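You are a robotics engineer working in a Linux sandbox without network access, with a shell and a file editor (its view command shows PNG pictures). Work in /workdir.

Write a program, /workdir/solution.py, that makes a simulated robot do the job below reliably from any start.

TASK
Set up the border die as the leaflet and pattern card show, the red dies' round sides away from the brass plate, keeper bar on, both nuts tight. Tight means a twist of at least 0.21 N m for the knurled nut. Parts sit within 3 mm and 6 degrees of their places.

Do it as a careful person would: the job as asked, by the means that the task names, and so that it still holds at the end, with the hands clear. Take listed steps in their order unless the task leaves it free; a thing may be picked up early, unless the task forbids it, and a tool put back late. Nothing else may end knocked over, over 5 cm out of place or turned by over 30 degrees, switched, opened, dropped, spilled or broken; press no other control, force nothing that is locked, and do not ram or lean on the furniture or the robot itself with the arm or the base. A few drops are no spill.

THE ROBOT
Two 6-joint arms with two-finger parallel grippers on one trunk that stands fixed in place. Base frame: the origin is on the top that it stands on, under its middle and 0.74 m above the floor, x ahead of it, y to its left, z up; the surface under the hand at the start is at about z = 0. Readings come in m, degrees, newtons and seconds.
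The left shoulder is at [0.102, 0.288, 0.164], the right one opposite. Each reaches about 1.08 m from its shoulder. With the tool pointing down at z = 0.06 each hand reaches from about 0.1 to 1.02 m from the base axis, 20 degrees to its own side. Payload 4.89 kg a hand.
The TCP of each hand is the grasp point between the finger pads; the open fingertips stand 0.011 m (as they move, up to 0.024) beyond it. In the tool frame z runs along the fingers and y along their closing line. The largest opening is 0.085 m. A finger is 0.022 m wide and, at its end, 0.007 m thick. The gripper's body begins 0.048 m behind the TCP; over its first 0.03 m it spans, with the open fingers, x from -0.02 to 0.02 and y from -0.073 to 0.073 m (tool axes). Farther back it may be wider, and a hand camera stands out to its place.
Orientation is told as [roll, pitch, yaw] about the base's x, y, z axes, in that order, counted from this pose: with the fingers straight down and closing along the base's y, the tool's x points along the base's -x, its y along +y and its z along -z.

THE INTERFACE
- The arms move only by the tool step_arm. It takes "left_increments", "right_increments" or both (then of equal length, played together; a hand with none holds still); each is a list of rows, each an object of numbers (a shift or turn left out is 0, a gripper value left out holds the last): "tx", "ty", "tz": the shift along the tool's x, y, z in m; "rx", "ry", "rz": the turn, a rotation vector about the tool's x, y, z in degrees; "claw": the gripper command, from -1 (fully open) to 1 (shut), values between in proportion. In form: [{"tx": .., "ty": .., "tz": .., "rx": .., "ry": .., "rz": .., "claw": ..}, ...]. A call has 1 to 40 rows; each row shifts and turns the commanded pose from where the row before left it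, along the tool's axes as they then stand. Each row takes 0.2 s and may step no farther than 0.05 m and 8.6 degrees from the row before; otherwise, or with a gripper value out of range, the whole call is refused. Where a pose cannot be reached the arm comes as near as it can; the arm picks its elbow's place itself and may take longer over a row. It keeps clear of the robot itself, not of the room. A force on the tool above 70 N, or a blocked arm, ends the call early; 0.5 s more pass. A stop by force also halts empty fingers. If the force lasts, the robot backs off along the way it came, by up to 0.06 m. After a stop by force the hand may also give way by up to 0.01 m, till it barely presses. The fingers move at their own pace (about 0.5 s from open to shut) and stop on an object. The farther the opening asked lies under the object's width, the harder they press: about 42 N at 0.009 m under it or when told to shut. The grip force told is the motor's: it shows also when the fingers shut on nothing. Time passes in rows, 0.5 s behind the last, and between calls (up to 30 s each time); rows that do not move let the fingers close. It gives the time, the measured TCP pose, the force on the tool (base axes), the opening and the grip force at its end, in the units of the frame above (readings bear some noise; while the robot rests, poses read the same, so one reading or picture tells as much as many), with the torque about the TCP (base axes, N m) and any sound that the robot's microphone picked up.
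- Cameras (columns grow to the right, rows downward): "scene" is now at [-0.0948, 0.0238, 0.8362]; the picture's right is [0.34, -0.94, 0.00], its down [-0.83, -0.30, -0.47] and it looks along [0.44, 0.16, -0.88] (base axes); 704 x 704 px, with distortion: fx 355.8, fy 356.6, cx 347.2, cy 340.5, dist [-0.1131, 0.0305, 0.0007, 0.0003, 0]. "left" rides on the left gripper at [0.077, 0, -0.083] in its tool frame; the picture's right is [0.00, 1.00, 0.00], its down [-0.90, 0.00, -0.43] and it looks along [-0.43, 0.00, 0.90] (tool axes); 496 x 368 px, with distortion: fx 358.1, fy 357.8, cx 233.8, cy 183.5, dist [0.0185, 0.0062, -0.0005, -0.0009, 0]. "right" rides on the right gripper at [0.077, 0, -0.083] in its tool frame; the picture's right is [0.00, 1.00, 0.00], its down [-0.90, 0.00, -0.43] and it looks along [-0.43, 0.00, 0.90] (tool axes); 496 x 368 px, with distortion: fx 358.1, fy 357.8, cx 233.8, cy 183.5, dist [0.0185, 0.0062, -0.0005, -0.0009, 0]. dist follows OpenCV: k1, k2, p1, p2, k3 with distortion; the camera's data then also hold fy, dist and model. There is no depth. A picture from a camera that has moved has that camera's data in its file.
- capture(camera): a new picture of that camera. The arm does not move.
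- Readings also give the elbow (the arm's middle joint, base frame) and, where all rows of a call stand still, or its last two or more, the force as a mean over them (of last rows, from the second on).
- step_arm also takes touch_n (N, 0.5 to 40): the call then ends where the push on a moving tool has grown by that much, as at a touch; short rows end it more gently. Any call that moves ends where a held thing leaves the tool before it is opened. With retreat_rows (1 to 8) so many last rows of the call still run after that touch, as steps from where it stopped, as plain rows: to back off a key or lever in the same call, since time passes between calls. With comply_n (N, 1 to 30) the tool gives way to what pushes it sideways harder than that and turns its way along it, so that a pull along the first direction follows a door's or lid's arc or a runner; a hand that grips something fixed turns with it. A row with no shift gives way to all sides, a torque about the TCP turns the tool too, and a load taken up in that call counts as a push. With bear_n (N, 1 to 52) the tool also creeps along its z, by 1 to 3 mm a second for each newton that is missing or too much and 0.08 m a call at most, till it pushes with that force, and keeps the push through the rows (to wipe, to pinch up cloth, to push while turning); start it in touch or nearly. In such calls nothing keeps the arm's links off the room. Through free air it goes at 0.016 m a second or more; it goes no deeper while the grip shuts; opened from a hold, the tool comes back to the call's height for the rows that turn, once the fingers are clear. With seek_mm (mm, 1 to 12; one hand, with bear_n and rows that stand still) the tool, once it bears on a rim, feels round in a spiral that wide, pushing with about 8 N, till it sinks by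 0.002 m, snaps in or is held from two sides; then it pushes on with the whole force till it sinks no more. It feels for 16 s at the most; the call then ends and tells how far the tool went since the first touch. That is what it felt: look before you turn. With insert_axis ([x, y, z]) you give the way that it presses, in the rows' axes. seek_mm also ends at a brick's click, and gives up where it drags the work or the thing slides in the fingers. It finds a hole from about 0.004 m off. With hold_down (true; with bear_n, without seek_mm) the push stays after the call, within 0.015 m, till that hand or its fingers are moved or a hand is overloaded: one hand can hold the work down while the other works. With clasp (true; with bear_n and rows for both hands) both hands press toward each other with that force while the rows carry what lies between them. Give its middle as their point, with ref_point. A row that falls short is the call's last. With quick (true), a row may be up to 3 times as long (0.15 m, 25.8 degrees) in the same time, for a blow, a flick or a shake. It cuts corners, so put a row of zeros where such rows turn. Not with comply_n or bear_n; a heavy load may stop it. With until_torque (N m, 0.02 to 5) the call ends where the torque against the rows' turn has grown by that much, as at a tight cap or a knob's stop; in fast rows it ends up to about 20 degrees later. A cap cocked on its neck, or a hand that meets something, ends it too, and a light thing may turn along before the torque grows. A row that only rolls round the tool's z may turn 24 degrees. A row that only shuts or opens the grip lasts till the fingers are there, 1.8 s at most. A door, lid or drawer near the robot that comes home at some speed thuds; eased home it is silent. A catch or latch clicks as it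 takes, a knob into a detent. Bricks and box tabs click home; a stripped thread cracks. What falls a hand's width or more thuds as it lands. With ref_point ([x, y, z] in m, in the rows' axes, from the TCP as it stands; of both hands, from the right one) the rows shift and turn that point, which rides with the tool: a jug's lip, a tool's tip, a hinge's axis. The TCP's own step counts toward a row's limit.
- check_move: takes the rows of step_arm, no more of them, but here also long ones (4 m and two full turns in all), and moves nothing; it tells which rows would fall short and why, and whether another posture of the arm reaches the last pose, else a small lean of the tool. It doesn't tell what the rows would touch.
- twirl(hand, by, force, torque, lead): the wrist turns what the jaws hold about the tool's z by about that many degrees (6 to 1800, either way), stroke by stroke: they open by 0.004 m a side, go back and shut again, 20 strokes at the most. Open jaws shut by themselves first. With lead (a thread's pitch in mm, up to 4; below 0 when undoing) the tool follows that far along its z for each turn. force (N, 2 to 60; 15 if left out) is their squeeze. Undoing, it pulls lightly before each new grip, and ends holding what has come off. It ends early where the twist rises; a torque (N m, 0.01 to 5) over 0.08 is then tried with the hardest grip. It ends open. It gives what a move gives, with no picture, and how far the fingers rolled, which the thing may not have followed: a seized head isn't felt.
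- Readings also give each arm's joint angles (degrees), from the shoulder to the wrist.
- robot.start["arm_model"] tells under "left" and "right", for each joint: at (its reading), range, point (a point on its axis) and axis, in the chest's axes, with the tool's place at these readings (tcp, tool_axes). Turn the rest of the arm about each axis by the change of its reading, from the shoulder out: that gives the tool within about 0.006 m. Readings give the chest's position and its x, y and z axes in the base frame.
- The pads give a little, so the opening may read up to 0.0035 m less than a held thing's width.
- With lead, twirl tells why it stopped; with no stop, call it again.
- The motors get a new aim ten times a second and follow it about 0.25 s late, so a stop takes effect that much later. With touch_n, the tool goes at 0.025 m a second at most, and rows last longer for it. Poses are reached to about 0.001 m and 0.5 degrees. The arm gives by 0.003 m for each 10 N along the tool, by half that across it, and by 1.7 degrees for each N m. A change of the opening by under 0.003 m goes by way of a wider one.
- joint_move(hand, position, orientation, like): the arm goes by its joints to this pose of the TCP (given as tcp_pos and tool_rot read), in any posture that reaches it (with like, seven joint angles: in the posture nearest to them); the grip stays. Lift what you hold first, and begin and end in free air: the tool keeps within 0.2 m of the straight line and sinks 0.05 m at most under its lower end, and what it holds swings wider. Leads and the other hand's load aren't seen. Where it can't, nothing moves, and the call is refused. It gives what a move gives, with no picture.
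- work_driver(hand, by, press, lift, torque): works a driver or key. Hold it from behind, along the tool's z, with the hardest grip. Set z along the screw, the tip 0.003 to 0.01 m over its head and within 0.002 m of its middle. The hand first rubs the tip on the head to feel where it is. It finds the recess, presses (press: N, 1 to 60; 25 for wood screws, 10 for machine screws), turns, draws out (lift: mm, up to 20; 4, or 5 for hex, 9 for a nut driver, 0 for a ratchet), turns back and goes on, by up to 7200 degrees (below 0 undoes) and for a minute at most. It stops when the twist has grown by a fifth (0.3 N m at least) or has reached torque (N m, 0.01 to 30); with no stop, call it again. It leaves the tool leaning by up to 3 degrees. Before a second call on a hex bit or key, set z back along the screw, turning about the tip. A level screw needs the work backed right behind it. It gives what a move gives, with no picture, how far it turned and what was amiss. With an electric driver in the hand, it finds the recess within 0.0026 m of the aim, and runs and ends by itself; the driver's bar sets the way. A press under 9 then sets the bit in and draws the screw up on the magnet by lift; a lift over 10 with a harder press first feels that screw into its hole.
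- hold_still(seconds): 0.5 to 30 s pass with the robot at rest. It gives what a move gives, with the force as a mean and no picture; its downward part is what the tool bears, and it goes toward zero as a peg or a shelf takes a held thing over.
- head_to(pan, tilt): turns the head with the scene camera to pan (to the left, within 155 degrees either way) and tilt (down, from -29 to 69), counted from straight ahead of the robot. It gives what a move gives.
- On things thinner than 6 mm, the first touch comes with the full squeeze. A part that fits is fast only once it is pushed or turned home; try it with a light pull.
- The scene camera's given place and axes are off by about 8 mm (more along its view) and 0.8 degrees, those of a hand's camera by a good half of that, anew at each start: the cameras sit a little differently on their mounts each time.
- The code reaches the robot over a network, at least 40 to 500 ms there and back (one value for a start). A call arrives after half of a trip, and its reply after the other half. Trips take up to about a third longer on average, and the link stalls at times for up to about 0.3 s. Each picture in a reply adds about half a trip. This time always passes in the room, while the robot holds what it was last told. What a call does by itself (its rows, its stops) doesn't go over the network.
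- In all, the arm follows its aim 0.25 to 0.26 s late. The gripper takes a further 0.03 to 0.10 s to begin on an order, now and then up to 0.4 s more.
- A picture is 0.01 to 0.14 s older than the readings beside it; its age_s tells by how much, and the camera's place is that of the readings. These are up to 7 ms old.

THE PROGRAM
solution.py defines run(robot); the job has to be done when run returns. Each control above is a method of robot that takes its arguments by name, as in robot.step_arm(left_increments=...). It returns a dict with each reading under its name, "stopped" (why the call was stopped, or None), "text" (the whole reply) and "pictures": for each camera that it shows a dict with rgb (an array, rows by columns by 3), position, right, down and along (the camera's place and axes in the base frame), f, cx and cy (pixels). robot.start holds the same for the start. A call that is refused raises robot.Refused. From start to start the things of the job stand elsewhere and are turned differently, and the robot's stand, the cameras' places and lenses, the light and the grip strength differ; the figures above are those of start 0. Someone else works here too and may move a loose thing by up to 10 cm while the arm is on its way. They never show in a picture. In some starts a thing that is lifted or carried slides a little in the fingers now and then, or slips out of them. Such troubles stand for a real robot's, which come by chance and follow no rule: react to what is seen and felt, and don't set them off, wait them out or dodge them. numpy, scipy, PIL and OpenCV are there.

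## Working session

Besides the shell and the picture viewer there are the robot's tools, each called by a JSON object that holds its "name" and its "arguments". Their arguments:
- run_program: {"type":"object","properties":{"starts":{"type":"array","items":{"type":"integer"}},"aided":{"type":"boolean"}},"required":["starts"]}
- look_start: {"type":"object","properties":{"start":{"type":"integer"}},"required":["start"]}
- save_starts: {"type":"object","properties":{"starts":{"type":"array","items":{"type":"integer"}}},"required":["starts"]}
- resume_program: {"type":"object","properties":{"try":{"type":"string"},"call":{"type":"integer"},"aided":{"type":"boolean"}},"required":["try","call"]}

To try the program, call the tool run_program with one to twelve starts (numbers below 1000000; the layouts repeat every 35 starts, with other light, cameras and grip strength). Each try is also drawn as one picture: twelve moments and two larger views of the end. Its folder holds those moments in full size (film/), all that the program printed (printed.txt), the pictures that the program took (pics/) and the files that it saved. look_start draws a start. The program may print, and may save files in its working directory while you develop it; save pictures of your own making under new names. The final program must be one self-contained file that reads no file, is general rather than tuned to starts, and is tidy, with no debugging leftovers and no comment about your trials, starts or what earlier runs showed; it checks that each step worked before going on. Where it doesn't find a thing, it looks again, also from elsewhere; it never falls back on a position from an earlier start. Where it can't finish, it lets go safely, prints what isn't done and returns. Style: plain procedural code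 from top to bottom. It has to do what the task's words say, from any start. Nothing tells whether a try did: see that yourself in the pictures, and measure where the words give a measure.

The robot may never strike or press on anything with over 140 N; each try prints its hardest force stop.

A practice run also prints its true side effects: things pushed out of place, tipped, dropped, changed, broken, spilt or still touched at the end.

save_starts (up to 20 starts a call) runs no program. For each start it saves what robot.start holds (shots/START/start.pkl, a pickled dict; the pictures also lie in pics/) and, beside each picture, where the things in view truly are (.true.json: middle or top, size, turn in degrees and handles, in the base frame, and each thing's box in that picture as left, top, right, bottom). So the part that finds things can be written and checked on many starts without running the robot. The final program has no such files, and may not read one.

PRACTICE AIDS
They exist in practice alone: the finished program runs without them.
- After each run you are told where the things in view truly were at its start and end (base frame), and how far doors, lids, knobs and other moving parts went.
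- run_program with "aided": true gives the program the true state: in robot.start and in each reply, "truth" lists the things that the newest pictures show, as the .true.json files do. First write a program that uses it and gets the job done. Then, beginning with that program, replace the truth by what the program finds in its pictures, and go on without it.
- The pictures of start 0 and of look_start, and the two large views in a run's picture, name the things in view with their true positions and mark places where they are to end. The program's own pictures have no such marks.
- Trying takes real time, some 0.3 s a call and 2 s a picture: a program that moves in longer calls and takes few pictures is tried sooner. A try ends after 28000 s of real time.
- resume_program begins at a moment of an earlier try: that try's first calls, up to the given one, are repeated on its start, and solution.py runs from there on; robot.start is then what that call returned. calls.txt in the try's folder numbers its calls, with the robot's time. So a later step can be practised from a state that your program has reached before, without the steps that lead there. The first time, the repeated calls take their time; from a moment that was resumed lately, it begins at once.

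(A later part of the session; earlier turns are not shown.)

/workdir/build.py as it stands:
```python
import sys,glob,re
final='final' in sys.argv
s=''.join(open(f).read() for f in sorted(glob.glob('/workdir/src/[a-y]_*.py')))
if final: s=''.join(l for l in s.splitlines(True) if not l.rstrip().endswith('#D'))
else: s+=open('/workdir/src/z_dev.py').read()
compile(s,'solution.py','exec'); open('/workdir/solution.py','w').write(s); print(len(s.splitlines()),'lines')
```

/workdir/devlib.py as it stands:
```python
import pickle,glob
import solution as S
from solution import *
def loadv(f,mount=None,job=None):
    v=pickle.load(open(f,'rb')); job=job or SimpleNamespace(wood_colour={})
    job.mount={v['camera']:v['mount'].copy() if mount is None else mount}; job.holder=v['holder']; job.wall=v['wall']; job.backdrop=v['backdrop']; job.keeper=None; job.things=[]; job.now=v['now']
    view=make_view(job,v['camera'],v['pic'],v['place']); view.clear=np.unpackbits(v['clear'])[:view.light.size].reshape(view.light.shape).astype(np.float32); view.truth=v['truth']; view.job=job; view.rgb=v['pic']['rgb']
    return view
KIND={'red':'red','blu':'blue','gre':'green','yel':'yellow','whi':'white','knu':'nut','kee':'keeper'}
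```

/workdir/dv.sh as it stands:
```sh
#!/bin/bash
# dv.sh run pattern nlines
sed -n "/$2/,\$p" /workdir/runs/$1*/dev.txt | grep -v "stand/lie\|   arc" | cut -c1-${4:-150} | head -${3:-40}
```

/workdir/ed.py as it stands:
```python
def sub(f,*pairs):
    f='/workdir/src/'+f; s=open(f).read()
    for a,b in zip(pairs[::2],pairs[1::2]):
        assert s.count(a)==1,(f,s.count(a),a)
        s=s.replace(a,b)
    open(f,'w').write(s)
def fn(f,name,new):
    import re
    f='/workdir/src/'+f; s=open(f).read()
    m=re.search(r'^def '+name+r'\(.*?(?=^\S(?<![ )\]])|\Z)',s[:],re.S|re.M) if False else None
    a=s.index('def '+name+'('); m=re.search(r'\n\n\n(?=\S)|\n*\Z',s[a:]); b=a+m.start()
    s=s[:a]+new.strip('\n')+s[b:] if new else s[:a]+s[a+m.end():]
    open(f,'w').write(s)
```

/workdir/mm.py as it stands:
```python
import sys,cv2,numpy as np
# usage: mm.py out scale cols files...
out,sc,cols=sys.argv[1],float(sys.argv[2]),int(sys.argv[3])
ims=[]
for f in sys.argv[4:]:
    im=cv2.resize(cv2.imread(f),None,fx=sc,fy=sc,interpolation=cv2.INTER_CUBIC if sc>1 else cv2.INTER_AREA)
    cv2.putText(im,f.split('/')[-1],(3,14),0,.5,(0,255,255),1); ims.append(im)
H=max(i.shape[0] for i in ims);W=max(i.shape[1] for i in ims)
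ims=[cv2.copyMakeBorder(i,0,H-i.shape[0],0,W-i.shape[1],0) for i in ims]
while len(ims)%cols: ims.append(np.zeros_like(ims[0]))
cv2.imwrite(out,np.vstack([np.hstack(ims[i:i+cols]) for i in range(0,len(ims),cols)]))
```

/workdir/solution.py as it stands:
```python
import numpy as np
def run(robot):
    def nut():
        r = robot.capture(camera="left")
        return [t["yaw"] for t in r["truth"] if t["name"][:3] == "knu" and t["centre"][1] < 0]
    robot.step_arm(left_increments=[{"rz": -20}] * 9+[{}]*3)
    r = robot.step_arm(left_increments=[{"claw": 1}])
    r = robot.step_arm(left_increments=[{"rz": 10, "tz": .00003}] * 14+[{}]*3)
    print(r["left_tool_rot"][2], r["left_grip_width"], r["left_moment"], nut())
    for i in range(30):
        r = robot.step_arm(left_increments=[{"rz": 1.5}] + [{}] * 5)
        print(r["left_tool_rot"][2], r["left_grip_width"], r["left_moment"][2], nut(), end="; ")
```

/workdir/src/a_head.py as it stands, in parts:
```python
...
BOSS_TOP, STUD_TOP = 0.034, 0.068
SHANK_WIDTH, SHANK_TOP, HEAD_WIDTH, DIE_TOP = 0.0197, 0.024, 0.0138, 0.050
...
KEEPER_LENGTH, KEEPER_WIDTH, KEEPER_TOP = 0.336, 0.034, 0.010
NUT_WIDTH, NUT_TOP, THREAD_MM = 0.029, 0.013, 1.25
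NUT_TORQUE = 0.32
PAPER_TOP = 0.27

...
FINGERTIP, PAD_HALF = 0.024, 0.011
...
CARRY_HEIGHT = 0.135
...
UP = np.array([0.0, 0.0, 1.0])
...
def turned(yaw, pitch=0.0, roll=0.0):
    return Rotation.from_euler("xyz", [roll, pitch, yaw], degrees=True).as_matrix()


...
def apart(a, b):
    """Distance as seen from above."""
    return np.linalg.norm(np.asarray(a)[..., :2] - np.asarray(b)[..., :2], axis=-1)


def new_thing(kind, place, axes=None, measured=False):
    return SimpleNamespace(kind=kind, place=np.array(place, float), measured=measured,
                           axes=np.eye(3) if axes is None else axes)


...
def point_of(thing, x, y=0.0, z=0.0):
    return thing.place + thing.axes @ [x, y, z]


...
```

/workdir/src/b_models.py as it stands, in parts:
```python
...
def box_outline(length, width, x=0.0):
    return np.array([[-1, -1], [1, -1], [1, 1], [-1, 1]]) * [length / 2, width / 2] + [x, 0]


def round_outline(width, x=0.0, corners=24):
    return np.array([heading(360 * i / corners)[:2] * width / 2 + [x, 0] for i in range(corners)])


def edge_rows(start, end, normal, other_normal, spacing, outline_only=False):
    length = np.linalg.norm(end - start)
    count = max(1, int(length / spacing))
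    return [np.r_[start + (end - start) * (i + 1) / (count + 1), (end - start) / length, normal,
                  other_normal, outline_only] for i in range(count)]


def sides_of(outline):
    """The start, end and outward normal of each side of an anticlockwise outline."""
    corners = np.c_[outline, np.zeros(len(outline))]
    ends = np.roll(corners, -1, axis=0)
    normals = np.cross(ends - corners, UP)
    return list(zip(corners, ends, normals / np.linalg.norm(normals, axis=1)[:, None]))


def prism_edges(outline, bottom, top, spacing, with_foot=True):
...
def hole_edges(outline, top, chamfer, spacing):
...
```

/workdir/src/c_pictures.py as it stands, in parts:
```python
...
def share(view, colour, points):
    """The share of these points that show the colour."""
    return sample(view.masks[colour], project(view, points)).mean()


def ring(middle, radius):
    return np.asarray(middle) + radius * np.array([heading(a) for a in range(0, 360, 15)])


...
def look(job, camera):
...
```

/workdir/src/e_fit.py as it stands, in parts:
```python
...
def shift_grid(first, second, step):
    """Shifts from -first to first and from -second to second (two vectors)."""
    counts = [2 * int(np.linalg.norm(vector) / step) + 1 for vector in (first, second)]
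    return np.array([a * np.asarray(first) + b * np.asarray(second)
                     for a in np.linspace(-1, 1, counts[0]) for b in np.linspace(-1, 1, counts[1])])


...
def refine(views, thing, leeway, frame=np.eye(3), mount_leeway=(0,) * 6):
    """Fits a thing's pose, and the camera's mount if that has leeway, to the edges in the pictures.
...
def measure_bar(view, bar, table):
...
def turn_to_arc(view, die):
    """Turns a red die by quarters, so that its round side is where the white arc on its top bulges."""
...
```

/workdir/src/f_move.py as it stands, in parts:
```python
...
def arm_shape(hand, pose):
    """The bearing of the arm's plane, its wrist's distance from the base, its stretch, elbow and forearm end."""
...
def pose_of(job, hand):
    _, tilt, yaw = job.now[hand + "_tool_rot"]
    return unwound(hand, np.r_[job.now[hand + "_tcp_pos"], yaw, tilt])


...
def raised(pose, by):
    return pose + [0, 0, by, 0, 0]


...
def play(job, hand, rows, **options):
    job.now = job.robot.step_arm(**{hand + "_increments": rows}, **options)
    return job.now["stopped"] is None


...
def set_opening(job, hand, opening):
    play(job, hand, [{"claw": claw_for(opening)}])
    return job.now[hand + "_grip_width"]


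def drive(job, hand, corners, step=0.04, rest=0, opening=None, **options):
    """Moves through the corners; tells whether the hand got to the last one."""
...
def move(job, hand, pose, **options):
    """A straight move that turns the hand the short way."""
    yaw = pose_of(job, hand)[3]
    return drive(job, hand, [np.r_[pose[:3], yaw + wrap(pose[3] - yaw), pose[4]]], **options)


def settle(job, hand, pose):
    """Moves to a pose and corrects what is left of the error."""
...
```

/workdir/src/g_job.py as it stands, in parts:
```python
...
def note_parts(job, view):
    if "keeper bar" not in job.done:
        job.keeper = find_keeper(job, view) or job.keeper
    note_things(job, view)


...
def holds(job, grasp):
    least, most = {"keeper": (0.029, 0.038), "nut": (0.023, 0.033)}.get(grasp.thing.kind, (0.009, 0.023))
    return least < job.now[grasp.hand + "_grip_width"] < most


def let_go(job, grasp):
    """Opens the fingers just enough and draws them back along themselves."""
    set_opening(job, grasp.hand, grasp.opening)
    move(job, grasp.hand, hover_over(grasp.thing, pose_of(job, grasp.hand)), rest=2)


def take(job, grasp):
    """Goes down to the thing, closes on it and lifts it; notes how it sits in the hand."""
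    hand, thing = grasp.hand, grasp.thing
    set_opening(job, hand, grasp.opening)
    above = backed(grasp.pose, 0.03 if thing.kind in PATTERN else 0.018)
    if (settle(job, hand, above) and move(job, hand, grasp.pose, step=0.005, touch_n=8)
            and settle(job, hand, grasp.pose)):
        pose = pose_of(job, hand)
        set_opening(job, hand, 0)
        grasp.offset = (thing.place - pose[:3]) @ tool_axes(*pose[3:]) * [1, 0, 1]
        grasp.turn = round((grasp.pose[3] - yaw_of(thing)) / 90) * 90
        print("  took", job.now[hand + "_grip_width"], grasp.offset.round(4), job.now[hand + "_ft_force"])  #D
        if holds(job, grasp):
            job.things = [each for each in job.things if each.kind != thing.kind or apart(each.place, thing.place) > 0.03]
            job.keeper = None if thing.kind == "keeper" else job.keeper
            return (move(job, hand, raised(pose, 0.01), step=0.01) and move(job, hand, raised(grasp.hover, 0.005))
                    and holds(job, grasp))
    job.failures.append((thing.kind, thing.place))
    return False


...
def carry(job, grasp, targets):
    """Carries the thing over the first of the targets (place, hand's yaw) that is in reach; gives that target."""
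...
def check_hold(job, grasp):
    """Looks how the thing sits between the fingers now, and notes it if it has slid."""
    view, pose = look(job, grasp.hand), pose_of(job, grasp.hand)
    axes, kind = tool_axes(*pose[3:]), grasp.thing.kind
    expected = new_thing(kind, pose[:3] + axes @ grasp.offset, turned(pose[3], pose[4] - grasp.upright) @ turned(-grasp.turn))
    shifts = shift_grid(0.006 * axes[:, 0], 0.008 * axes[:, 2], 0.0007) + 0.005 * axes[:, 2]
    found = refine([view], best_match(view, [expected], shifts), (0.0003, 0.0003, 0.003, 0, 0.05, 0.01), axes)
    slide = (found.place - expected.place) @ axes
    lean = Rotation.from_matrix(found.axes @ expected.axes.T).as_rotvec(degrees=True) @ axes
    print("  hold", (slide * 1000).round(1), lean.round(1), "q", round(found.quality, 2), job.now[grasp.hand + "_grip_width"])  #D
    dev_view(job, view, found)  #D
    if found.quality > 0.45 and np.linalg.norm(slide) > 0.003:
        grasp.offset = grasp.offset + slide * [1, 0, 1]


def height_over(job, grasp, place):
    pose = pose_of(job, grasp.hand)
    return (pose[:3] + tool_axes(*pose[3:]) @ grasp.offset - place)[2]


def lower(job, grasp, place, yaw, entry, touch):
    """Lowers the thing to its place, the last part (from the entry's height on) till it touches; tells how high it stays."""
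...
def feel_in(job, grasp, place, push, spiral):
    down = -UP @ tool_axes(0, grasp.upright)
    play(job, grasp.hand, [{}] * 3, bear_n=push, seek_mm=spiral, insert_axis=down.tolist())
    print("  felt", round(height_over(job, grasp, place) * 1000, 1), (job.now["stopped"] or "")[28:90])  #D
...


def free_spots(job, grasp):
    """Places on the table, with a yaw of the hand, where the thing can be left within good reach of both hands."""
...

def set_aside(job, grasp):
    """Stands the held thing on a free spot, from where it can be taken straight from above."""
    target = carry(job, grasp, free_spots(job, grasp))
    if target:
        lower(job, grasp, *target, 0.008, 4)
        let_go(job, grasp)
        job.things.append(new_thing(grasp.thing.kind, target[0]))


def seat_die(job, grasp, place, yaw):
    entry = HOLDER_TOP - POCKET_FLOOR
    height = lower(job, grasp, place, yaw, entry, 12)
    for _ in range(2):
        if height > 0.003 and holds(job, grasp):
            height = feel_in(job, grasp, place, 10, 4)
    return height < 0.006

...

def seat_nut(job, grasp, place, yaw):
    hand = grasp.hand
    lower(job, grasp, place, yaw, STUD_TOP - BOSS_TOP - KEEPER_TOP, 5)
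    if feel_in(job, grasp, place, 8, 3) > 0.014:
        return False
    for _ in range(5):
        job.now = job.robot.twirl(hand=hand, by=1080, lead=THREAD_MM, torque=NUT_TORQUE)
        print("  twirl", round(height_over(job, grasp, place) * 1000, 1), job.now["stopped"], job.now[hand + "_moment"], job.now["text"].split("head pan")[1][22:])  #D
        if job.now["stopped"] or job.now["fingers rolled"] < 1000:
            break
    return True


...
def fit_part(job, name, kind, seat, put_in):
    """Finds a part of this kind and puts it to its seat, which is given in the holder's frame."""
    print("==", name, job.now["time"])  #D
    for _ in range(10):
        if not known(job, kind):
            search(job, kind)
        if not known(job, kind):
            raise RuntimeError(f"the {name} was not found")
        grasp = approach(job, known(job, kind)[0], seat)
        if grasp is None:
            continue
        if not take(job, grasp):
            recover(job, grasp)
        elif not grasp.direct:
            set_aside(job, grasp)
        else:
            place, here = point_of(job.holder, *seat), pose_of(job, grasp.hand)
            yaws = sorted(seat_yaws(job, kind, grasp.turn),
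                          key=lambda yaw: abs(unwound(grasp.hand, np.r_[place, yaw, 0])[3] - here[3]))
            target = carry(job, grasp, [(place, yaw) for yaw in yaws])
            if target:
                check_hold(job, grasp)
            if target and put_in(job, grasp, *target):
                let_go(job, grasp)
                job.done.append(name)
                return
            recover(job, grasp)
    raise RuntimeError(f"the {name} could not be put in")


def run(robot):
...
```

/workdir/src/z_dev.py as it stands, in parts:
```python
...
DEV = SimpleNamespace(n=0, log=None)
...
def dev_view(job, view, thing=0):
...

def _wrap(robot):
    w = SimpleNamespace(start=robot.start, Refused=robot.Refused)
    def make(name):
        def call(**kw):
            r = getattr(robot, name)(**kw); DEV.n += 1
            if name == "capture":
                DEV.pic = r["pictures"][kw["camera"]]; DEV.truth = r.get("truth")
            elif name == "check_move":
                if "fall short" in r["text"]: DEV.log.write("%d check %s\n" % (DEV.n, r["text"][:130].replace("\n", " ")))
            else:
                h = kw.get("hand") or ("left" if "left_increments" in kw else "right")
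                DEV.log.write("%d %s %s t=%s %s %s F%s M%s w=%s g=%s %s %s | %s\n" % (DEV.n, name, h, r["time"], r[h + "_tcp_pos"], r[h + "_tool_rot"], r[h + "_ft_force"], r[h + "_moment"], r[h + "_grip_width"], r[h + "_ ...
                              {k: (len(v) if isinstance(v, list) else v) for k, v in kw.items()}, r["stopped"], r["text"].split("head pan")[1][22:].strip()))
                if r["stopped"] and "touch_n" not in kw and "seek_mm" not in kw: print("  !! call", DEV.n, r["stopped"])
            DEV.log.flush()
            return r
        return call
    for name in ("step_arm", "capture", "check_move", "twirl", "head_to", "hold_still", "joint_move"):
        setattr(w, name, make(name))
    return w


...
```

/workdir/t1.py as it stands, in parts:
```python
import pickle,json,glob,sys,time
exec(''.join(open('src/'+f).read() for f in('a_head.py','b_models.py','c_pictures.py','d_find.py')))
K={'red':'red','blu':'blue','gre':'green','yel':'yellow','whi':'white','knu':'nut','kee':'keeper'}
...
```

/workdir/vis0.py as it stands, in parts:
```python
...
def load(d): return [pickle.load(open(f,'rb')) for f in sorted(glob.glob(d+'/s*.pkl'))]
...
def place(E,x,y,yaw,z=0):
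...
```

```bash
cd /workdir && python - <<'EOF'
from ed import *
sub('a_head.py','NUT_TORQUE = 0.32\n','TWIST_NEEDED, TWIST_AIM = 0.23, 0.29\n')
fn('g_job.py','seat_nut','''
def mean_twist(job, hand):
    return np.mean([job.robot.hold_still(seconds=0.5)[hand + "_moment"][2] for _ in range(5)])


def tighten(job, grasp, place):
    """Turns the nut on in small steps with the hardest grip; gives the greatest twist that the wrist measured."""
    hand, pose = grasp.hand, pose_of(job, grasp.hand)
    set_opening(job, hand, 0.038)
    pose = np.r_[place[:2], max(pose[2], place[2] + FINGERTIP + 0.002), arm_shape(hand, pose).plane + 60, 0]
    drive(job, hand, [pose])
    settle(job, hand, pose)
    zero, greatest = mean_twist(job, hand), 0
    set_opening(job, hand, 0)
    for _ in range(55):
        if greatest > TWIST_AIM or not play(job, hand, [{"rz": 2}]) or not holds(job, grasp):
            break
        if job.now[hand + "_moment"][2] - zero > max(greatest, 0.15):
            greatest = max(greatest, mean_twist(job, hand) - zero)
    print("  tighten", round(zero, 3), round(greatest, 3), "steps", _, job.now[hand + "_finger_force"], job.now[hand + "_grip_width"], dev_nuts(job, hand))  #D
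    return greatest


def seat_nut(job, grasp, place, yaw):
    lower(job, grasp, place, yaw, STUD_TOP - BOSS_TOP - KEEPER_TOP, 5)
    if feel_in(job, grasp, place, 8, 3) > 0.014 or not holds(job, grasp):
        return False
    for _ in range(9):
        job.now = job.robot.twirl(hand=grasp.hand, by=720, force=25, lead=THREAD_MM, torque=0.2)
        print("  twirl", round(height_over(job, grasp, place) * 1000, 1), job.now["stopped"], job.now["fingers rolled"], job.now[grasp.hand + "_tool_rot"], dev_nuts(job, grasp.hand))  #D
        if (job.now["stopped"] or height_over(job, grasp, place) < -0.001) and tighten(job, grasp, place) > TWIST_NEEDED:
            return True
    raise RuntimeError("a nut did not get tight")
''')
fn('g_job.py','recover','''
def shows_seated(job, grasp, place):
    """Looks whether the part is on its seat; takes a red die out again if it faces the wrong way."""
    kind, pose = grasp.thing.kind, pose_of(job, grasp.hand)
    let_go(job, grasp)
    view, seated = look(job, grasp.hand), new_thing(kind, place, job.holder.axes)
    if kind == "keeper":
        found = measure_bar(view, seated, place[2])
        dev_view(job, view, found)  #D
        print("  shows", (found.place - place).round(4), round(found.quality, 2))  #D
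        return found.quality > 0.3 and apart(found.place, place) < 0.004
    if kind == "nut":
        print("  shows", share(view, kind, ring(place + NUT_TOP * UP, 0.011)))  #D
        return share(view, kind, ring(place + NUT_TOP * UP, 0.011)) > 0.5
    top = point_of(seated, 0, 0, DIE_TOP) + shift_grid([0.005, 0, 0], [0, 0.005, 0], 0.001)
    print("  shows", round(share(view, kind, top), 2))  #D
    if share(view, kind, top) < 0.2:
        return False
    grasp.thing, grasp.pose = turn_to_arc(view, seated) if kind == "red" else seated, pose
    if grasp.thing.axes[:, 1] @ job.holder.axes[:, 1] > 0.9:
        return True
    if take(job, grasp):
        set_aside(job, grasp)
    return False


def recover(job, grasp):
    """After a miss or a slip: stands down what the hand still holds, and looks at the table below."""
    print("  recover", job.now["stopped"], job.now[grasp.hand + "_grip_width"])  #D
    pose = pose_of(job, grasp.hand)
    if holds(job, grasp):
        move(job, grasp.hand, raised(pose, max(0, CARRY_HEIGHT - pose[2])))
        set_aside(job, grasp)
    else:
        let_go(job, grasp)
        note_parts(job, look(job, grasp.hand))
''')
sub('g_job.py','''            if target and put_in(job, grasp, *target):
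                let_go(job, grasp)
                job.done.append(name)
''','''            if target and put_in(job, grasp, *target) and shows_seated(job, grasp, place):
                job.done.append(name)
''','''    return least < job.now[grasp.hand + "_grip_width"] < most
''','''    return least < job.now[grasp.hand + "_grip_width"] < most and job.now[grasp.hand + "_finger_force"] > 5
''','''    if found.quality > 0.45 and np.linalg.norm(slide) > 0.003:''','''    dev_hold(job, expected, axes)  #D
    if found.quality > 0.45 and np.linalg.norm(slide) > 0.005:''',
'''job.now[hand + "_grip_width"], grasp.offset.round(4),''','''job.now[hand + "_grip_width"], job.now[hand + "_finger_force"], grasp.offset.round(4),''')
fn('g_job.py','set_aside','''
def set_aside(job, grasp):
    """Stands the held thing on a free spot, from where it can be taken straight from above, or else puts it back."""
    thing = grasp.thing
    spots = free_spots(job, grasp) if thing.kind != "keeper" else []
    target = carry(job, grasp, spots + [(np.r_[thing.place[:2], job.holder.place[2]], grasp.pose[3])])
    if target:
        lower(job, grasp, *target, 0.012, 4)
        if thing.kind == "keeper":
            job.keeper = thing
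        else:
            job.things.append(new_thing(thing.kind, target[0]))
    elif holds(job, grasp):
        move(job, grasp.hand, raised(pose_of(job, grasp.hand), -0.3), step=0.01, touch_n=4)
    let_go(job, grasp)
''')
sub('z_dev.py','def _wrap(robot):','''def dev_nuts(job, hand):
    if not DEV.truth: return ""
    r = job.robot.capture(camera=hand)
    return [(t["centre"][2], t["yaw"]) for t in r["truth"] if t["name"][:3] == "knu" and apart(t["centre"], job.now[hand + "_tcp_pos"]) < .03]


def dev_hold(job, thing, axes):
    c = [t for t in DEV.truth or [] if t["name"][:3] == {"nut": "knu"}.get(thing.kind, thing.kind[:3])]
    if c:
        t = min(c, key=lambda t: np.linalg.norm(t["centre"] - thing.place))
        mid = point_of(thing, 0, 0, {"nut": .0065, "keeper": .005}.get(thing.kind, .025))
        print("   true slide", (((t["centre"] - mid) @ axes) * 1000).round(1), "tilt", t["tilt"])


def _wrap(robot):''')
EOF
python build.py; cat > st.py <<'EOF'
# st.py run... : brief digest of dev.txt
import sys,glob,re
for r in sys.argv[1:]:
  for d in sorted(glob.glob('/workdir/runs/%s*'%r)):
    L=open(d+'/dev.txt').read().splitlines(); print('#####',d.split('/')[-1], 'grip',[l.split()[2] for l in L if l.startswith('  took')][:1], 'holderq',[l.split(' q ')[1][:4] for l in L if l.startswith('holder')], 'plans',sum(l.startswith('  plan') for l in L),'took',sum(l.startswith('  took') for l in L),'felt',sum(l.startswith('  felt') for l in L))
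    cur=''
    for l in L:
        show=False
        if l.startswith('=='): cur=l; continue
        if re.match(r'\s*(recover|search|Stopped|!!|tighten|Trace)',l): show=True
        if 'true slide' in l:
            v=list(map(float,re.findall(r'-?\d+\.?\d*',l))); show=max(map(abs,v[:3]))>1.8 or v[3]>2
        if 'measured' in l: show=float(l.split(' q ')[1])<.4 or 'up 1.0' not in l
        if l.startswith('  felt'): show=float(l.split()[1])>(9 if 'nut' in cur else 2)
        if l.startswith('  shows') and 'keeper' not in cur: show=float(l.split()[1])<.35
        if l.startswith('  shows') and 'keeper' in cur: show=float(l.split()[-1])<.45
        if l.startswith('   arc'):
            v=sorted(map(float,re.findall(r'-?\d+\.\d*',l))); show=v[-1]-v[-2]<.2
        if show:
            if cur: print(cur); 
            print(l[:130]); cur='' if False else cur; cur_shown=True
            if cur: L0=cur; cur=type('S',(str,),{'__bool__':lambda s:False})(cur)
EOF
```

```text
1365 lines
```

{"name": "run_program", "arguments": {"starts": [0,2,3,4], "aided": true}}

```text
start 0: the program ran to its end; ended at 588 s after 560 calls; force stops 0; side effects: none; picture: runs/018_start0/film.png
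truly, at the start (base frame, m): red scale die middle [0.1, 0.058, 0.025], turned 103.0 degrees; yellow dot die middle [0.462, -0.008, 0.025], turned -42.0 degrees; red scale die middle [0.235, 0.213, 0.025], turned -81.0 degrees; blue ring die middle [0.341, 0.046, 0.025], turned 18.0 degrees; green star die middle [0.245, 0.392, 0.025], turned -126.0 degrees; blue ring die middle [0.41, 0.133, 0.025], turned 100.0 degrees; red scale die middle [0.204, -0.138, 0.025], turned -9.0 degrees; yellow dot die middle [0.322, 0.405, 0.025], turned -94.0 degrees; red scale die middle [0.23, -0.184, 0.025], turned -171.0 degrees; keeper bar middle [0.185, 0.259, 0.005], turned 91.0 degrees; knurled nut middle [0.335, 0.455, 0.007], turned 136.0 degrees; knurled nut middle [0.244, -0.247, 0.007], turned -17.0 degrees; die leaflet middle [0.584, 0.248, 0.133], turned -80.0 degrees; pattern card middle [0.495, -0.268, 0.05], turned -97.0 degrees; white line die middle [0.27, -0.17, 0.025], turned -96.0 degrees
truly, at the end (base frame, m): red scale die middle [0.275, 0.042, 0.035], turned -90.0 degrees; yellow dot die middle [0.275, 0.231, 0.035], turned 0.0 degrees; red scale die middle [0.275, 0.258, 0.035], turned -89.0 degrees; blue ring die middle [0.275, 0.177, 0.035], turned 0.0 degrees; green star die middle [0.275, 0.15, 0.035], turned 180.0 degrees; blue ring die middle [0.275, 0.123, 0.035], turned 180.0 degrees; red scale die middle [0.275, 0.204, 0.035], turned -90.0 degrees; yellow dot die middle [0.275, 0.069, 0.035], turned -90.0 degrees; red scale die middle [0.275, 0.096, 0.035], turned -90.0 degrees; keeper bar middle [0.185, 0.259, 0.005], turned 91.0 degrees; knurled nut middle [0.335, 0.455, 0.007], turned 136.0 degrees; knurled nut middle [0.244, -0.247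, 0.007], turned -17.0 degrees
calls 560 cpu 49 ['Stopped, as the keeper bar could not be put in. Not done: keeper bar, nut 1, nut 2\n']

start 2: the program ran to its end; ended at 1088 s after 736 calls; force stops 0; side effects: none; picture: runs/018_start2/film.png
truly, at the start (base frame, m): red scale die middle [0.31, 0.296, 0.025], turned -74.0 degrees; yellow dot die middle [0.433, -0.141, 0.025], turned -23.0 degrees; red scale die middle [0.401, -0.05, 0.025], turned -20.0 degrees; blue ring die middle [0.381, 0.327, 0.025], turned 25.0 degrees; blue ring die middle [0.491, -0.304, 0.025], turned -123.0 degrees; red scale die middle [0.267, -0.149, 0.025], turned -176.0 degrees; red scale die middle [0.382, -0.387, 0.025], turned 136.0 degrees; keeper bar middle [0.197, 0.034, 0.005], turned -91.0 degrees; knurled nut middle [0.206, 0.277, 0.007], turned -154.0 degrees; knurled nut middle [0.192, -0.208, 0.007], turned -1.0 degrees; die leaflet middle [0.601, 0.143, 0.133], turned -96.0 degrees; white line die middle [0.32, -0.27, 0.025], turned -96.0 degrees
truly, at the end (base frame, m): red scale die middle [0.325, 0.158, 0.035], turned -90.0 degrees; yellow dot die middle [0.325, 0.131, 0.035], turned -90.0 degrees; red scale die middle [0.325, 0.104, 0.035], turned -90.0 degrees; blue ring die middle [0.325, 0.077, 0.035], turned 0.0 degrees; green star die middle [0.325, 0.05, 0.035], turned 0.0 degrees; blue ring die middle [0.325, 0.023, 0.035], turned 180.0 degrees; red scale die middle [0.325, -0.004, 0.035], turned -90.0 degrees; yellow dot die middle [0.325, -0.031, 0.035], turned 0.0 degrees; red scale die middle [0.325, -0.058, 0.035], turned -90.0 degrees; keeper bar middle [0.324, 0.051, 0.039], turned -90.0 degrees; knurled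 nut middle [0.325, 0.202, 0.051], turned 155.0 degrees; knurled nut middle [0.325, -0.102, 0.051], turned 3.0 degrees
calls 736 cpu 38 []

start 3: the program ran to its end; ended at 1350 s after 840 calls; force stops 0; side effects: none; picture: runs/018_start3/film.png
truly, at the start (base frame, m): red scale die middle [0.111, 0.044, 0.025], turned -50.0 degrees; yellow dot die middle [0.319, -0.323, 0.025], turned -156.0 degrees; red scale die middle [0.395, -0.243, 0.025], turned 106.0 degrees; blue ring die middle [0.389, 0.282, 0.025], turned -40.0 degrees; green star die middle [0.263, 0.142, 0.025], turned -23.0 degrees; blue ring die middle [0.321, -0.416, 0.025], turned -42.0 degrees; red scale die middle [0.399, -0.076, 0.025], turned -50.0 degrees; yellow dot die middle [0.426, 0.063, 0.025], turned -170.0 degrees; red scale die middle [0.408, -0.298, 0.025], turned -48.0 degrees; keeper bar middle [0.225, -0.074, 0.005], turned -87.0 degrees; knurled nut middle [0.228, 0.362, 0.007], turned -135.0 degrees; knurled nut middle [0.155, -0.044, 0.007], turned 152.0 degrees; die leaflet middle [0.612, -0.067, 0.133], turned -86.0 degrees; white line die middle [0.255, 0.27, 0.025], turned 7.0 degrees; white line die middle [0.32, -0.37, 0.025], turned -96.0 degrees
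truly, at the end (base frame, m): red scale die middle [0.325, 0.058, 0.035], turned -90.0 degrees; yellow dot die middle [0.325, -0.131, 0.035], turned -180.0 degrees; red scale die middle [0.325, -0.104, 0.035], turned -90.0 degrees; blue ring die middle [0.325, -0.023, 0.035], turned -90.0 degrees; green star die middle [0.325, -0.05, 0.035], turned -90.0 degrees; blue ring die middle [0.325, -0.077, 0.035], turned -90.0 degrees; red scale die middle [0.325, 0.004, 0.035], turned -89.0 degrees; yellow dot die middle [0.325, 0.031, 0.035], turned -179.0 degrees; red scale die middle [0.325, -0.158, 0.035], turned -90.0 degrees; keeper bar middle [0.325, -0.05, 0.039], turned -90.0 degrees; knurled nut middle [0.325, -0.202, 0.051], turned -179.0 degrees; knurled nut middle [0.325, 0.102, 0.051], turned -178.0 degrees
calls 840 cpu 24 []

start 4: the program ran to its end; ended at 1033 s after 674 calls; force stops 0; side effects: none; picture: runs/018_start4/film.png
truly, at the start (base frame, m): yellow dot die middle [0.284, -0.231, 0.025], turned 31.0 degrees; red scale die middle [0.44, -0.105, 0.025], turned -173.0 degrees; blue ring die middle [0.106, 0.207, 0.025], turned -50.0 degrees; green star die middle [0.239, 0.229, 0.025], turned -114.0 degrees; blue ring die middle [0.459, -0.284, 0.025], turned -89.0 degrees; red scale die middle [0.278, -0.107, 0.025], turned 71.0 degrees; yellow dot die middle [0.152, 0.162, 0.025], turned 60.0 degrees; red scale die middle [0.327, -0.424, 0.025], turned -1.0 degrees; keeper bar middle [0.224, -0.043, 0.005], turned -93.0 degrees; knurled nut middle [0.42, 0.286, 0.007], turned -90.0 degrees; knurled nut middle [0.436, -0.04, 0.007], turned 59.0 degrees; die leaflet middle [0.631, 0.033, 0.133], turned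 -88.0 degrees; white line die middle [0.255, 0.32, 0.025], turned 7.0 degrees
truly, at the end (base frame, m): red scale die middle [0.325, 0.108, 0.035], turned -90.0 degrees; yellow dot die middle [0.325, 0.081, 0.035], turned 90.0 degrees; red scale die middle [0.325, 0.054, 0.035], turned -90.0 degrees; blue ring die middle [0.325, 0.027, 0.035], turned -90.0 degrees; green star die middle [0.325, 0.0, 0.035], turned 180.0 degrees; blue ring die middle [0.325, -0.027, 0.035], turned 0.0 degrees; red scale die middle [0.325, -0.054, 0.035], turned -90.0 degrees; yellow dot die middle [0.325, -0.081, 0.035], turned 90.0 degrees; red scale die middle [0.325, -0.108, 0.035], turned -90.0 degrees; keeper bar middle [0.324, 0.0, 0.039], turned -90.0 degrees; knurled nut middle [0.325, -0.152, 0.051], turned -111.0 degrees; knurled nut middle [0.325, 0.152, 0.051], turned 51.0 degrees
calls 674 cpu 23 []
```

```bash
cd /workdir && python st.py 018 | cut -c1-125 | head -90
```

```text
##### 018_start0 grip ['41.5'] holderq ['0.6 ', '0.6 '] plans 64 took 11 felt 0
== yellow die for pocket 8 178.3
   true slide [-0.5  0.2  2.6] tilt 0
== red die for pocket 1 262.9
   arc [0.53 0.24 0.36 0.11]
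   measured red [0.2347 0.2123 0.0004] -80.6 up 1.0 q 0.39
== red die for pocket 9 328.1
search red
== keeper bar 408.0
   measured keeper [0.1852 0.2585 0.0004] -88.7 up 1.0 q 0.37
   measured keeper [0.1852 0.2589 0.0003] -88.6 up 1.0 q 0.34
search keeper
   measured keeper [ 0.185   0.2585 -0.0003] -88.6 up 1.0 q 0.37
search keeper
   measured keeper [ 0.1854  0.2589 -0.0003] -88.7 up 1.0 q 0.37
search keeper
   measured keeper [0.1851 0.2588 0.0003] -88.7 up 1.0 q 0.39
search keeper
   measured keeper [0.1846 0.2587 0.0002] -88.7 up 1.0 q 0.39
search keeper
search keeper
   measured keeper [0.1853 0.2586 0.0002] -88.7 up 1.0 q 0.38
Stopped, as the keeper bar could not be put in. Not done: keeper bar, nut 1, nut 2
##### 018_start2 grip ['44.6'] holderq ['0.49', '0.59'] plans 58 took 14 felt 4
== green die for pocket 5 60.8
   true slide [ 1.5 -0.5 -2. ] tilt 0
== red die for pocket 3 315.1
   true slide [ 1.6 -0.2 -1.9] tilt 1
== keeper bar 452.6
   measured keeper [ 0.1971  0.034  -0.0006] -91.3 up 1.0 q 0.39
search keeper
== nut 1 568.5
  !! call 565 the twist at the wrist rose to the torque asked for
  tighten 0.006 0.312 steps 15 44.9 0.0282 [(0.051, 155.0)]
== nut 2 820.6
  !! call 664 the twist at the wrist rose to the torque asked for
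  tighten -0.006 0.36 steps 16 44.4 0.0284 [(0.051, 3.0)]
##### 018_start3 grip ['23.8'] holderq ['0.72', '0.71'] plans 38 took 13 felt 2
== nut 1 449.0
  !! call 386 the twist at the wrist rose to the torque asked for
  tighten -0.004 0.272 steps 54 24.0 0.0303 [(0.051, -179.0)]
== nut 2 898.9
  !! call 631 the twist at the wrist rose to the torque asked for
  tighten -0.006 0.256 steps 54 23.9 0.0291 [(0.051, -179.0)]
##### 018_start4 grip ['37.9'] holderq ['0.64', '0.6 '] plans 38 took 15 felt 3Traceback (most recent call last):
  File "/workdir/st.py", line 13, in <module>
    if 'measured' in l: show=float(l.split(' q ')[1])<.4 or 'up 1.0' not in l
                                   ~~~~~~~~~~~~~~^^^
IndexError: list index out of range
```

```bash
cd /workdir && sed -i "s/if 'measured' in l:/if l.startswith('   measured'):/" st.py && python st.py 018_start4 | cut -c1-125; ./dv.sh 018_start0 "== keeper" 9; ./dv.sh 018_start2 "== keeper" 16;  ./dv.sh 018_start4 "== keeper" 40; ls -la --time-style=full-iso runs/018_start*/solution.py runs/018_start*/film.png | cut -c30-
```

```text
##### 018_start4 grip ['37.9'] holderq ['0.64', '0.6 '] plans 38 took 15 felt 3
== red die for pocket 1 324.2
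  !! call 319 stopped in row 10 (right hand): the held thing left the tool; the commanded pose is now the measured one
  recover stopped in row 10 (right hand): the held thing left the tool; the commanded pose is now the measured one 0.0
== nut 1 435.1
  !! call 433 the twist at the wrist rose to the torque asked for
  tighten -0.006 0.328 steps 21 37.6 0.0282 [(0.051, 50.0)]
== nut 2 721.4
  !! call 558 the twist at the wrist rose to the torque asked for
  tighten 0.008 0.328 steps 27 37.6 0.0282 [(0.051, -111.0)]
== keeper bar 408.0
  plan keeper left [  0.188   0.262   0.028 -90.     20.   ] 2.68 True True
   measured keeper [0.1852 0.2585 0.0004] -88.7 up 1.0 q 0.37
  plan keeper left [  0.188   0.232   0.028 -90.     20.   ] 2.73 True True
   measured keeper [0.1852 0.2589 0.0003] -88.6 up 1.0 q 0.34
  plan keeper left [  0.188   0.292   0.028 -90.     20.   ] 2.76 True True
   measured keeper [0.1851 0.2587 0.0002] -88.7 up 1.0 q 0.43
   vs truth #404 [ 0.1 -0.3  0.2] yaw 0.3 tilt 0
  plan keeper right [ 0.186  0.229  0.026 91.304  0.   ] 5.14 True False
== keeper bar 452.6
  plan keeper right [ 0.195  0.034  0.026 88.5    0.   ] 0.08 True True
   measured keeper [ 0.1969  0.034  -0.0006] -91.4 up 1.0 q 0.41
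  plan keeper right [ 0.196  0.064  0.026 88.5    0.   ] 0.68 True True
   measured keeper [ 0.1964  0.0341 -0.0007] -91.7 up 1.0 q 0.4
  plan keeper right [ 0.195  0.004  0.026 88.5    0.   ] 0.68 True True
   measured keeper [ 0.1971  0.034  -0.0006] -91.3 up 1.0 q 0.39
search keeper
  plan keeper right [ 0.196 -0.056  0.026 90.     0.   ] 0.22 True True
   measured keeper [ 0.1964  0.0339 -0.0006] -90.9 up 1.0 q 0.41
  plan keeper right [ 0.196 -0.026  0.026 90.     0.   ] 0.69 True True
   measured keeper [ 0.1971  0.0343 -0.0005] -91.3 up 1.0 q 0.43
   vs truth #507 [ 0.1  0.3 -0.5] yaw -0.3 tilt 0
  plan keeper right [  0.197   0.034   0.026 -91.298   0.   ] 0.91 True True
   measured keeper [ 0.197   0.0341 -0.0006] -91.2 up 1.0 q 0.46
   vs truth #510 [ 0.   0.1 -0.6] yaw -0.2 tilt 0
== keeper bar 408.6
  plan keeper right [  0.223  -0.045   0.026 -93.      0.   ] 0.36 True True
   measured keeper [ 0.2246 -0.0429 -0.0008] -93.4 up 1.0 q 0.52
   vs truth #381 [ 0.6  0.1 -0.8] yaw -0.4 tilt 0
  plan keeper right [  0.225  -0.043   0.025 -93.391   0.   ] 0.35 True True
  took 0.0338 38.3 [0.0004 0.     0.0261] [0.1, 1.8, 2.3]
  hold [-0.8  0.3 -0.5] [0.  0.1 0. ] q 0.52 0.0338
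   vs truth #397 [ 0.4 -0.2 -0.2] yaw -0.0 tilt 0
   true slide [-0.6 -0.1 -0.7] tilt 0
  lowered -0.0 [-0.8  0.1 -0.  -0.   0. ] True [0.9, -1.3, -3.2]
   vs truth #405 [ 0.6  0.3 -0.7] yaw -0.1 tilt 0
  shows [-0.0004  0.     -0.0002] 0.55
== nut 1 435.1
  plan nut right [  0.435  -0.04    0.027 270.      0.   ] 0.3 True True
   measured nut [ 0.4363 -0.0401 -0.0006] 0.0 up 1.0 q 0.53
   vs truth #408 [ 0.3 -0.1 -1.1] yaw 31.0 tilt 0
  plan nut right [  0.436  -0.04    0.026 270.      0.   ] 0.3 True True
  took 0.028 37.7 [0.     0.     0.0279] [0.0, -0.3, 0.8]
  hold [-1.5  0.2  1.8] [ 0.   0.2 -0. ] q 0.71 0.028
   vs truth #420 [ 0.2 -1.5 -2.5] yaw 21.0 tilt 1
   true slide [ 0.   0.  -0.8] tilt 1
  lowered 7.6 [ 0.2 -0.7  7.6  0.2 -0.2] True [0.2, -1.0, 1.1]
  felt 7.3 ): it sank and bears again, or is held from two sides; the com
  twirl 5.0 None 720.0 [0.5, 0.3, -90.0] [(0.056, 68.0)]
  twirl 2.9 None 720.0 [0.2, -0.2, -89.9] [(0.053, 68.0)]
  twirl -0.3 None 720.0 [-0.4, -0.7, -89.7] [(0.051, 68.0)]
  !! call 433 the twist at the wrist rose to the torque asked for
  twirl -0.1 the twist at the wrist rose to the torque asked for 2.0 [0.1, 0.4, 83.1] [(0.051, 60.0)]
  tighten -0.006 0.328 steps 21 37.6 0.0282 [(0.051, 50.0)]
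  shows 1.0
== nut 2 721.4
  plan nut left [0.419 0.286 0.027 0.    0.   ] 0.52 True True
   measured nut [ 0.4203  0.2864 -0.0001] 0.0 up 1.0 q 0.66
   vs truth #535 [ 0.3  0.4 -0.6] yaw 0.0 tilt 0
  plan nut left [0.42  0.286 0.027 0.    0.   ] 0.0 True True
  took 0.0299 37.4 [0.     0.     0.0269] [-0.2, 0.4, 0.3]
  hold [-1.5  0.1  1.5] [ 0.  0. -0.] q 0.71 0.0299
   vs truth #547 [ 1.9  0.2 -1.8] yaw 0.1 tilt 0
   true slide [ 0.4 -0.1 -0.3] tilt 0
  lowered 7.7 [ 0.2 -0.3  7.7  0.1  0. ] True [0.0, 0.0, 0.1]
739 1970-01-01 00:00:00.000000000 +0000 runs/018_start0/film.png
364 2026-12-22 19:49:00.280502601 +0000 runs/018_start0/solution.py
892 1970-01-01 00:00:00.000000000 +0000 runs/018_start2/film.png
364 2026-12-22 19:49:01.451503524 +0000 runs/018_start2/solution.py
936 1970-01-01 00:00:00.000000000 +0000 runs/018_start3/film.png
364 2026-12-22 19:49:00.292562781 +0000 runs/018_start3/solution.py
886 1970-01-01 00:00:00.000000000 +0000 runs/018_start4/film.png
364 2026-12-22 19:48:58.868576220 +0000 runs/018_start4/solution.py
```

```bash
cd /workdir && python mm.py v/a.png 0.62 2 runs/018_start2/d507.jpg runs/018_start0/d404.jpg; ./dv.sh 018_start0 "vs truth #404" 30 100 | grep -v measured; ./dv.sh 018_start4 "== red die for pocket 1" 22 120; grep "^31[6-9] \|^32[0-2] " runs/018_start4/log.txt | cut -c1-200
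```

```text
   vs truth #404 [ 0.1 -0.3  0.2] yaw 0.3 tilt 0
  plan keeper right [ 0.186  0.229  0.026 91.304  0.   ] 5.14 True False
  plan keeper left [  0.185   0.276   0.029 -88.696  20.   ] 5.45 True True
search keeper
  plan keeper right [ 0.185  0.162  0.026 91.5    0.   ] 0.4 True True
   vs truth #430 [ 0.4  0.1 -0.2] yaw 0.2 tilt 0
  plan keeper right [ 0.186  0.229  0.026 91.219  0.   ] 2.87 True False
  plan keeper right [  0.186   0.231   0.028 -88.781  20.   ] 6.52 True True
search keeper
  plan keeper right [ 0.185  0.174  0.026 91.5    0.   ] 0.85 True True
   vs truth #445 [ 0.2 -0.1  0. ] yaw 0.2 tilt 0
  plan keeper right [ 0.186  0.229  0.026 91.197  0.   ] 2.89 True False
  plan keeper right [  0.186   0.231   0.028 -88.803  20.   ] 9.52 True True
search keeper
  plan keeper right [ 0.185  0.162  0.026 91.5    0.   ] 0.4 True True
  plan keeper right [ 0.186  0.132  0.026 91.5    0.   ] 0.67 True True
   vs truth #470 [ 0.3  0.2 -0.3] yaw -0.0 tilt 0
  plan keeper right [ 0.186  0.229  0.026 90.996  0.   ] 2.94 True False
  plan keeper right [  0.186   0.229   0.026 -89.004   0.   ] 9.81 True False
  plan keeper left [  0.185   0.276   0.028 -89.004  20.   ] 10.7 True True
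   vs truth #483 [ 0.3 -0.4  0.3] yaw 0.3 tilt 0
  plan keeper right [ 0.186  0.229  0.026 91.303  0.   ] 5.09 True False
== red die for pocket 1 324.2
  plan red right [  0.189   0.346   0.051 120.      0.   ] 1.79 True False
  plan red right [  0.189   0.346   0.051 165.      0.   ] 1.88 True True
   measured red [ 0.1884  0.3441 -0.0005] 158.3 up 1.0 q 0.51
   vs truth #303 [ 0.4  0.1 -0.5] yaw 0.3 tilt 0
  plan red right [  0.188   0.344   0.05  158.284   0.   ] 1.65 True True
  took 0.0139 37.7 [0.0005 0.     0.0511] [0.2, -1.1, 0.6]
  !! call 319 stopped in row 10 (right hand): the held thing left the tool; the commanded pose is now the measured one
  recover stopped in row 10 (right hand): the held thing left the tool; the commanded pose is now the measured one 0.0
  plan red right [  0.207   0.316   0.051 105.      0.   ] 1.33 True True
   measured red [ 0.2057  0.3162 -0.0005] 128.7 up 1.0 q 0.62
   vs truth #325 [ 0.7  0.2 -0.5] yaw 0.7 tilt 0
  plan red right [  0.206   0.316   0.05  128.704   0.   ] 1.43 True True
   measured red [ 0.2056  0.3163 -0.0005] 128.7 up 1.0 q 0.47
   vs truth #328 [ 0.6  0.3 -0.5] yaw 0.7 tilt 0
  plan red right [  0.206   0.316   0.05  128.651   0.   ] 1.59 True True
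  took 0.0139 37.7 [0.0005 0.     0.0498] [0.5, 0.1, 0.6]
  hold [-0.7  0.1  0.6] [0.  0.1 0. ] q 0.66 0.0139
   vs truth #345 [-0.4 -0.7 -0.9] yaw -0.0 tilt 0
   true slide [-0.1  0.5 -0.2] tilt 0
  lowered 0.0 [-0.3  0.4  0.  -0.  -0.3] True [0.2, -0.8, -0.5]
  shows 0.75
316 step_arm right t=340.4 [0.189, 0.3445, 0.0605] [-0.1, -0.1, 158.0] F[0.3, 0.3, -1.7] M[-0.04, 0.03, 0.0] w=0.0139 g=37.8 {'right_increments': 1} None | 
317 step_arm right t=341.4 [0.1877, 0.3449, 0.1401] [0.4, 0.1, 158.4] F[0.5, 0.0, -0.8] M[-0.01, 0.05, 0.01] w=0.0139 g=37.6 {'right_increments': 2} None | 
319 step_arm right t=343.9 [0.2237, 0.2848, 0.1369] [-0.1, -0.5, 96.1] F[0.8, 0.5, 0.1] M[-0.04, -0.02, -0.05] w=0.0 g=28.0 {'right_increments': 34} stopped in row 10 (right hand): the held thing left
320 step_arm right t=344.9 [0.2237, 0.2848, 0.1369] [-0.1, -0.5, 96.1] F[-0.4, 0.0, -0.5] M[-0.02, -0.01, -0.02] w=0.026 g=0.0 {'right_increments': 1} None | 
321 step_arm right t=346.4 [0.2215, 0.2838, 0.2221] [-0.1, -0.5, 96.1] F[-0.1, 0.1, -0.3] M[0.01, -0.02, 0.04] w=0.026 g=0.0 {'right_increments': 5} None | 
```

View /workdir/v/a.png

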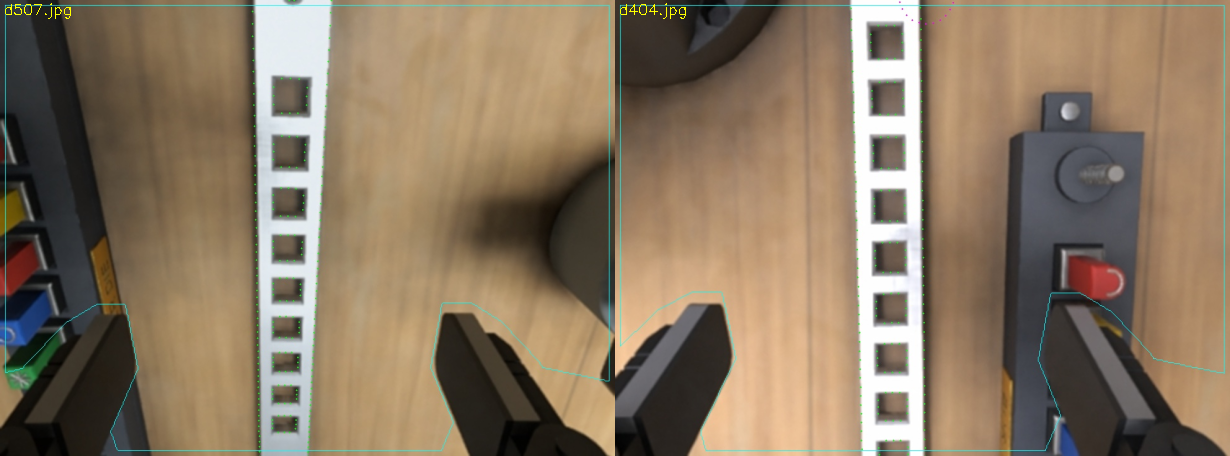

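```bash
cd /workdir && cat > t8.py <<'EOF'
from devlib import *
V=[]
for f in sorted(glob.glob('runs/01[38]*/v*.pkl')):
    v=pickle.load(open(f,'rb'))
    if v['camera']=='scene' or not v['mount'].any(): continue
    t=[t for t in v['truth'] if t['name'][:3]=='kee' and t['centre'][2]<.006]
    if t and apart(t[0]['centre'],v['now'][v['camera']+'_tcp_pos'])<.07 and v['now'][v['camera']+'_tcp_pos'][2]<.16: V.append((f,loadv(f),t[0]))
V=V[::2]; print(len(V))
def model(w,mode):
    k=prism_edges(box_outline(KEEPER_LENGTH,KEEPER_WIDTH),0,KEEPER_TOP,.005,False)
    outs=[box_outline(w,w,x) for x in PITCH*np.arange(-4,5)]+[round_outline(w-.0067,x,12) for x in(-STUD_X,STUD_X)]
    for o in outs:
        if mode=='old': k+=hole_edges(o,KEEPER_TOP,.0012,.005)
        else:
            for s,e,n in sides_of(o): k+=edge_rows(s+KEEPER_TOP*UP,e+KEEPER_TOP*UP,UP,-n,.004)
    MODELS['keeper']=np.array(k)
for w,mode in ((.0157,'old'),(.0165,'new'),(.0172,'new'),(.018,'new')):
    model(w,mode); q=[];e=[];wr=[]
    for f,v,t in V:
        k=refine([v],new_thing('keeper',np.r_[t['centre'][:2],-.0004],turned(t['yaw'])),ON_TABLE); q.append(k.quality); e.append(apart(k.place,t['centre'])*1000)
        wr.append(measure_bar(v,new_thing('keeper',k.place+.06*k.axes[:,1]*(-1 if k.axes[0,1]>0 else 1),k.axes),-.0004).quality)
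    print(w,mode,np.round(q,2),'err',np.round(max(e),1),'wrong',np.round(max(wr),2))
EOF
python t8.py
```

```text
11
0.0157 old [0.74 0.39 0.42 0.46 0.49 0.47 0.38 0.44 0.41 0.45 0.5 ] err 0.8 wrong 0.62
0.0165 new [0.48 0.28 0.48 0.48 0.49 0.5  0.47 0.47 0.5  0.53 0.57] err 0.9 wrong 0.46
0.0172 new [0.58 0.31 0.5  0.46 0.45 0.47 0.49 0.5  0.46 0.47 0.56] err 0.9 wrong 0.46
0.018 new [0.69 0.47 0.7  0.73 0.6  0.65 0.59 0.75 0.58 0.64 0.56] err 1.0 wrong 0.51
```

```bash
cd /workdir && python - <<'EOF'
s=open('t8.py').read()
s=s.replace("((.0157,'old'),(.0165,'new'),(.0172,'new'),(.018,'new'))","((.018,'new'),(.0185,'new'))")
s=s.replace("wr.append(measure_bar(v,new_thing('keeper',k.place+.06*k.axes[:,1]*(-1 if k.axes[0,1]>0 else 1),k.axes),-.0004).quality)",
"wr+=[(round(m.quality,2),round(apart(m.place,k.place)*1000)) for m in (measure_bar(v,new_thing('keeper',k.place+d*k.axes[:,1],k.axes),-.0004) for d in (-.09,-.05,.05,.09)) if apart(m.place,k.place)>.003]")
s=s.replace("np.round(max(wr),2)","sorted(wr)[-6:]")
open('t8.py','w').write(s)
EOF
python t8.py
```

```text
11
0.018 new [0.69 0.47 0.7  0.73 0.6  0.65 0.59 0.75 0.58 0.64 0.56] err 1.0 wrong [(0.31, 146), (0.31, 149), (0.32, 26), (0.33, 26), (0.45, 84), (0.52, 33)]
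0.0185 new [0.69 0.46 0.71 0.68 0.6  0.62 0.57 0.64 0.61 0.63 0.61] err 0.9 wrong [(0.32, 146), (0.33, 26), (0.33, 113), (0.33, 135), (0.36, 97), (0.5, 42)]
```

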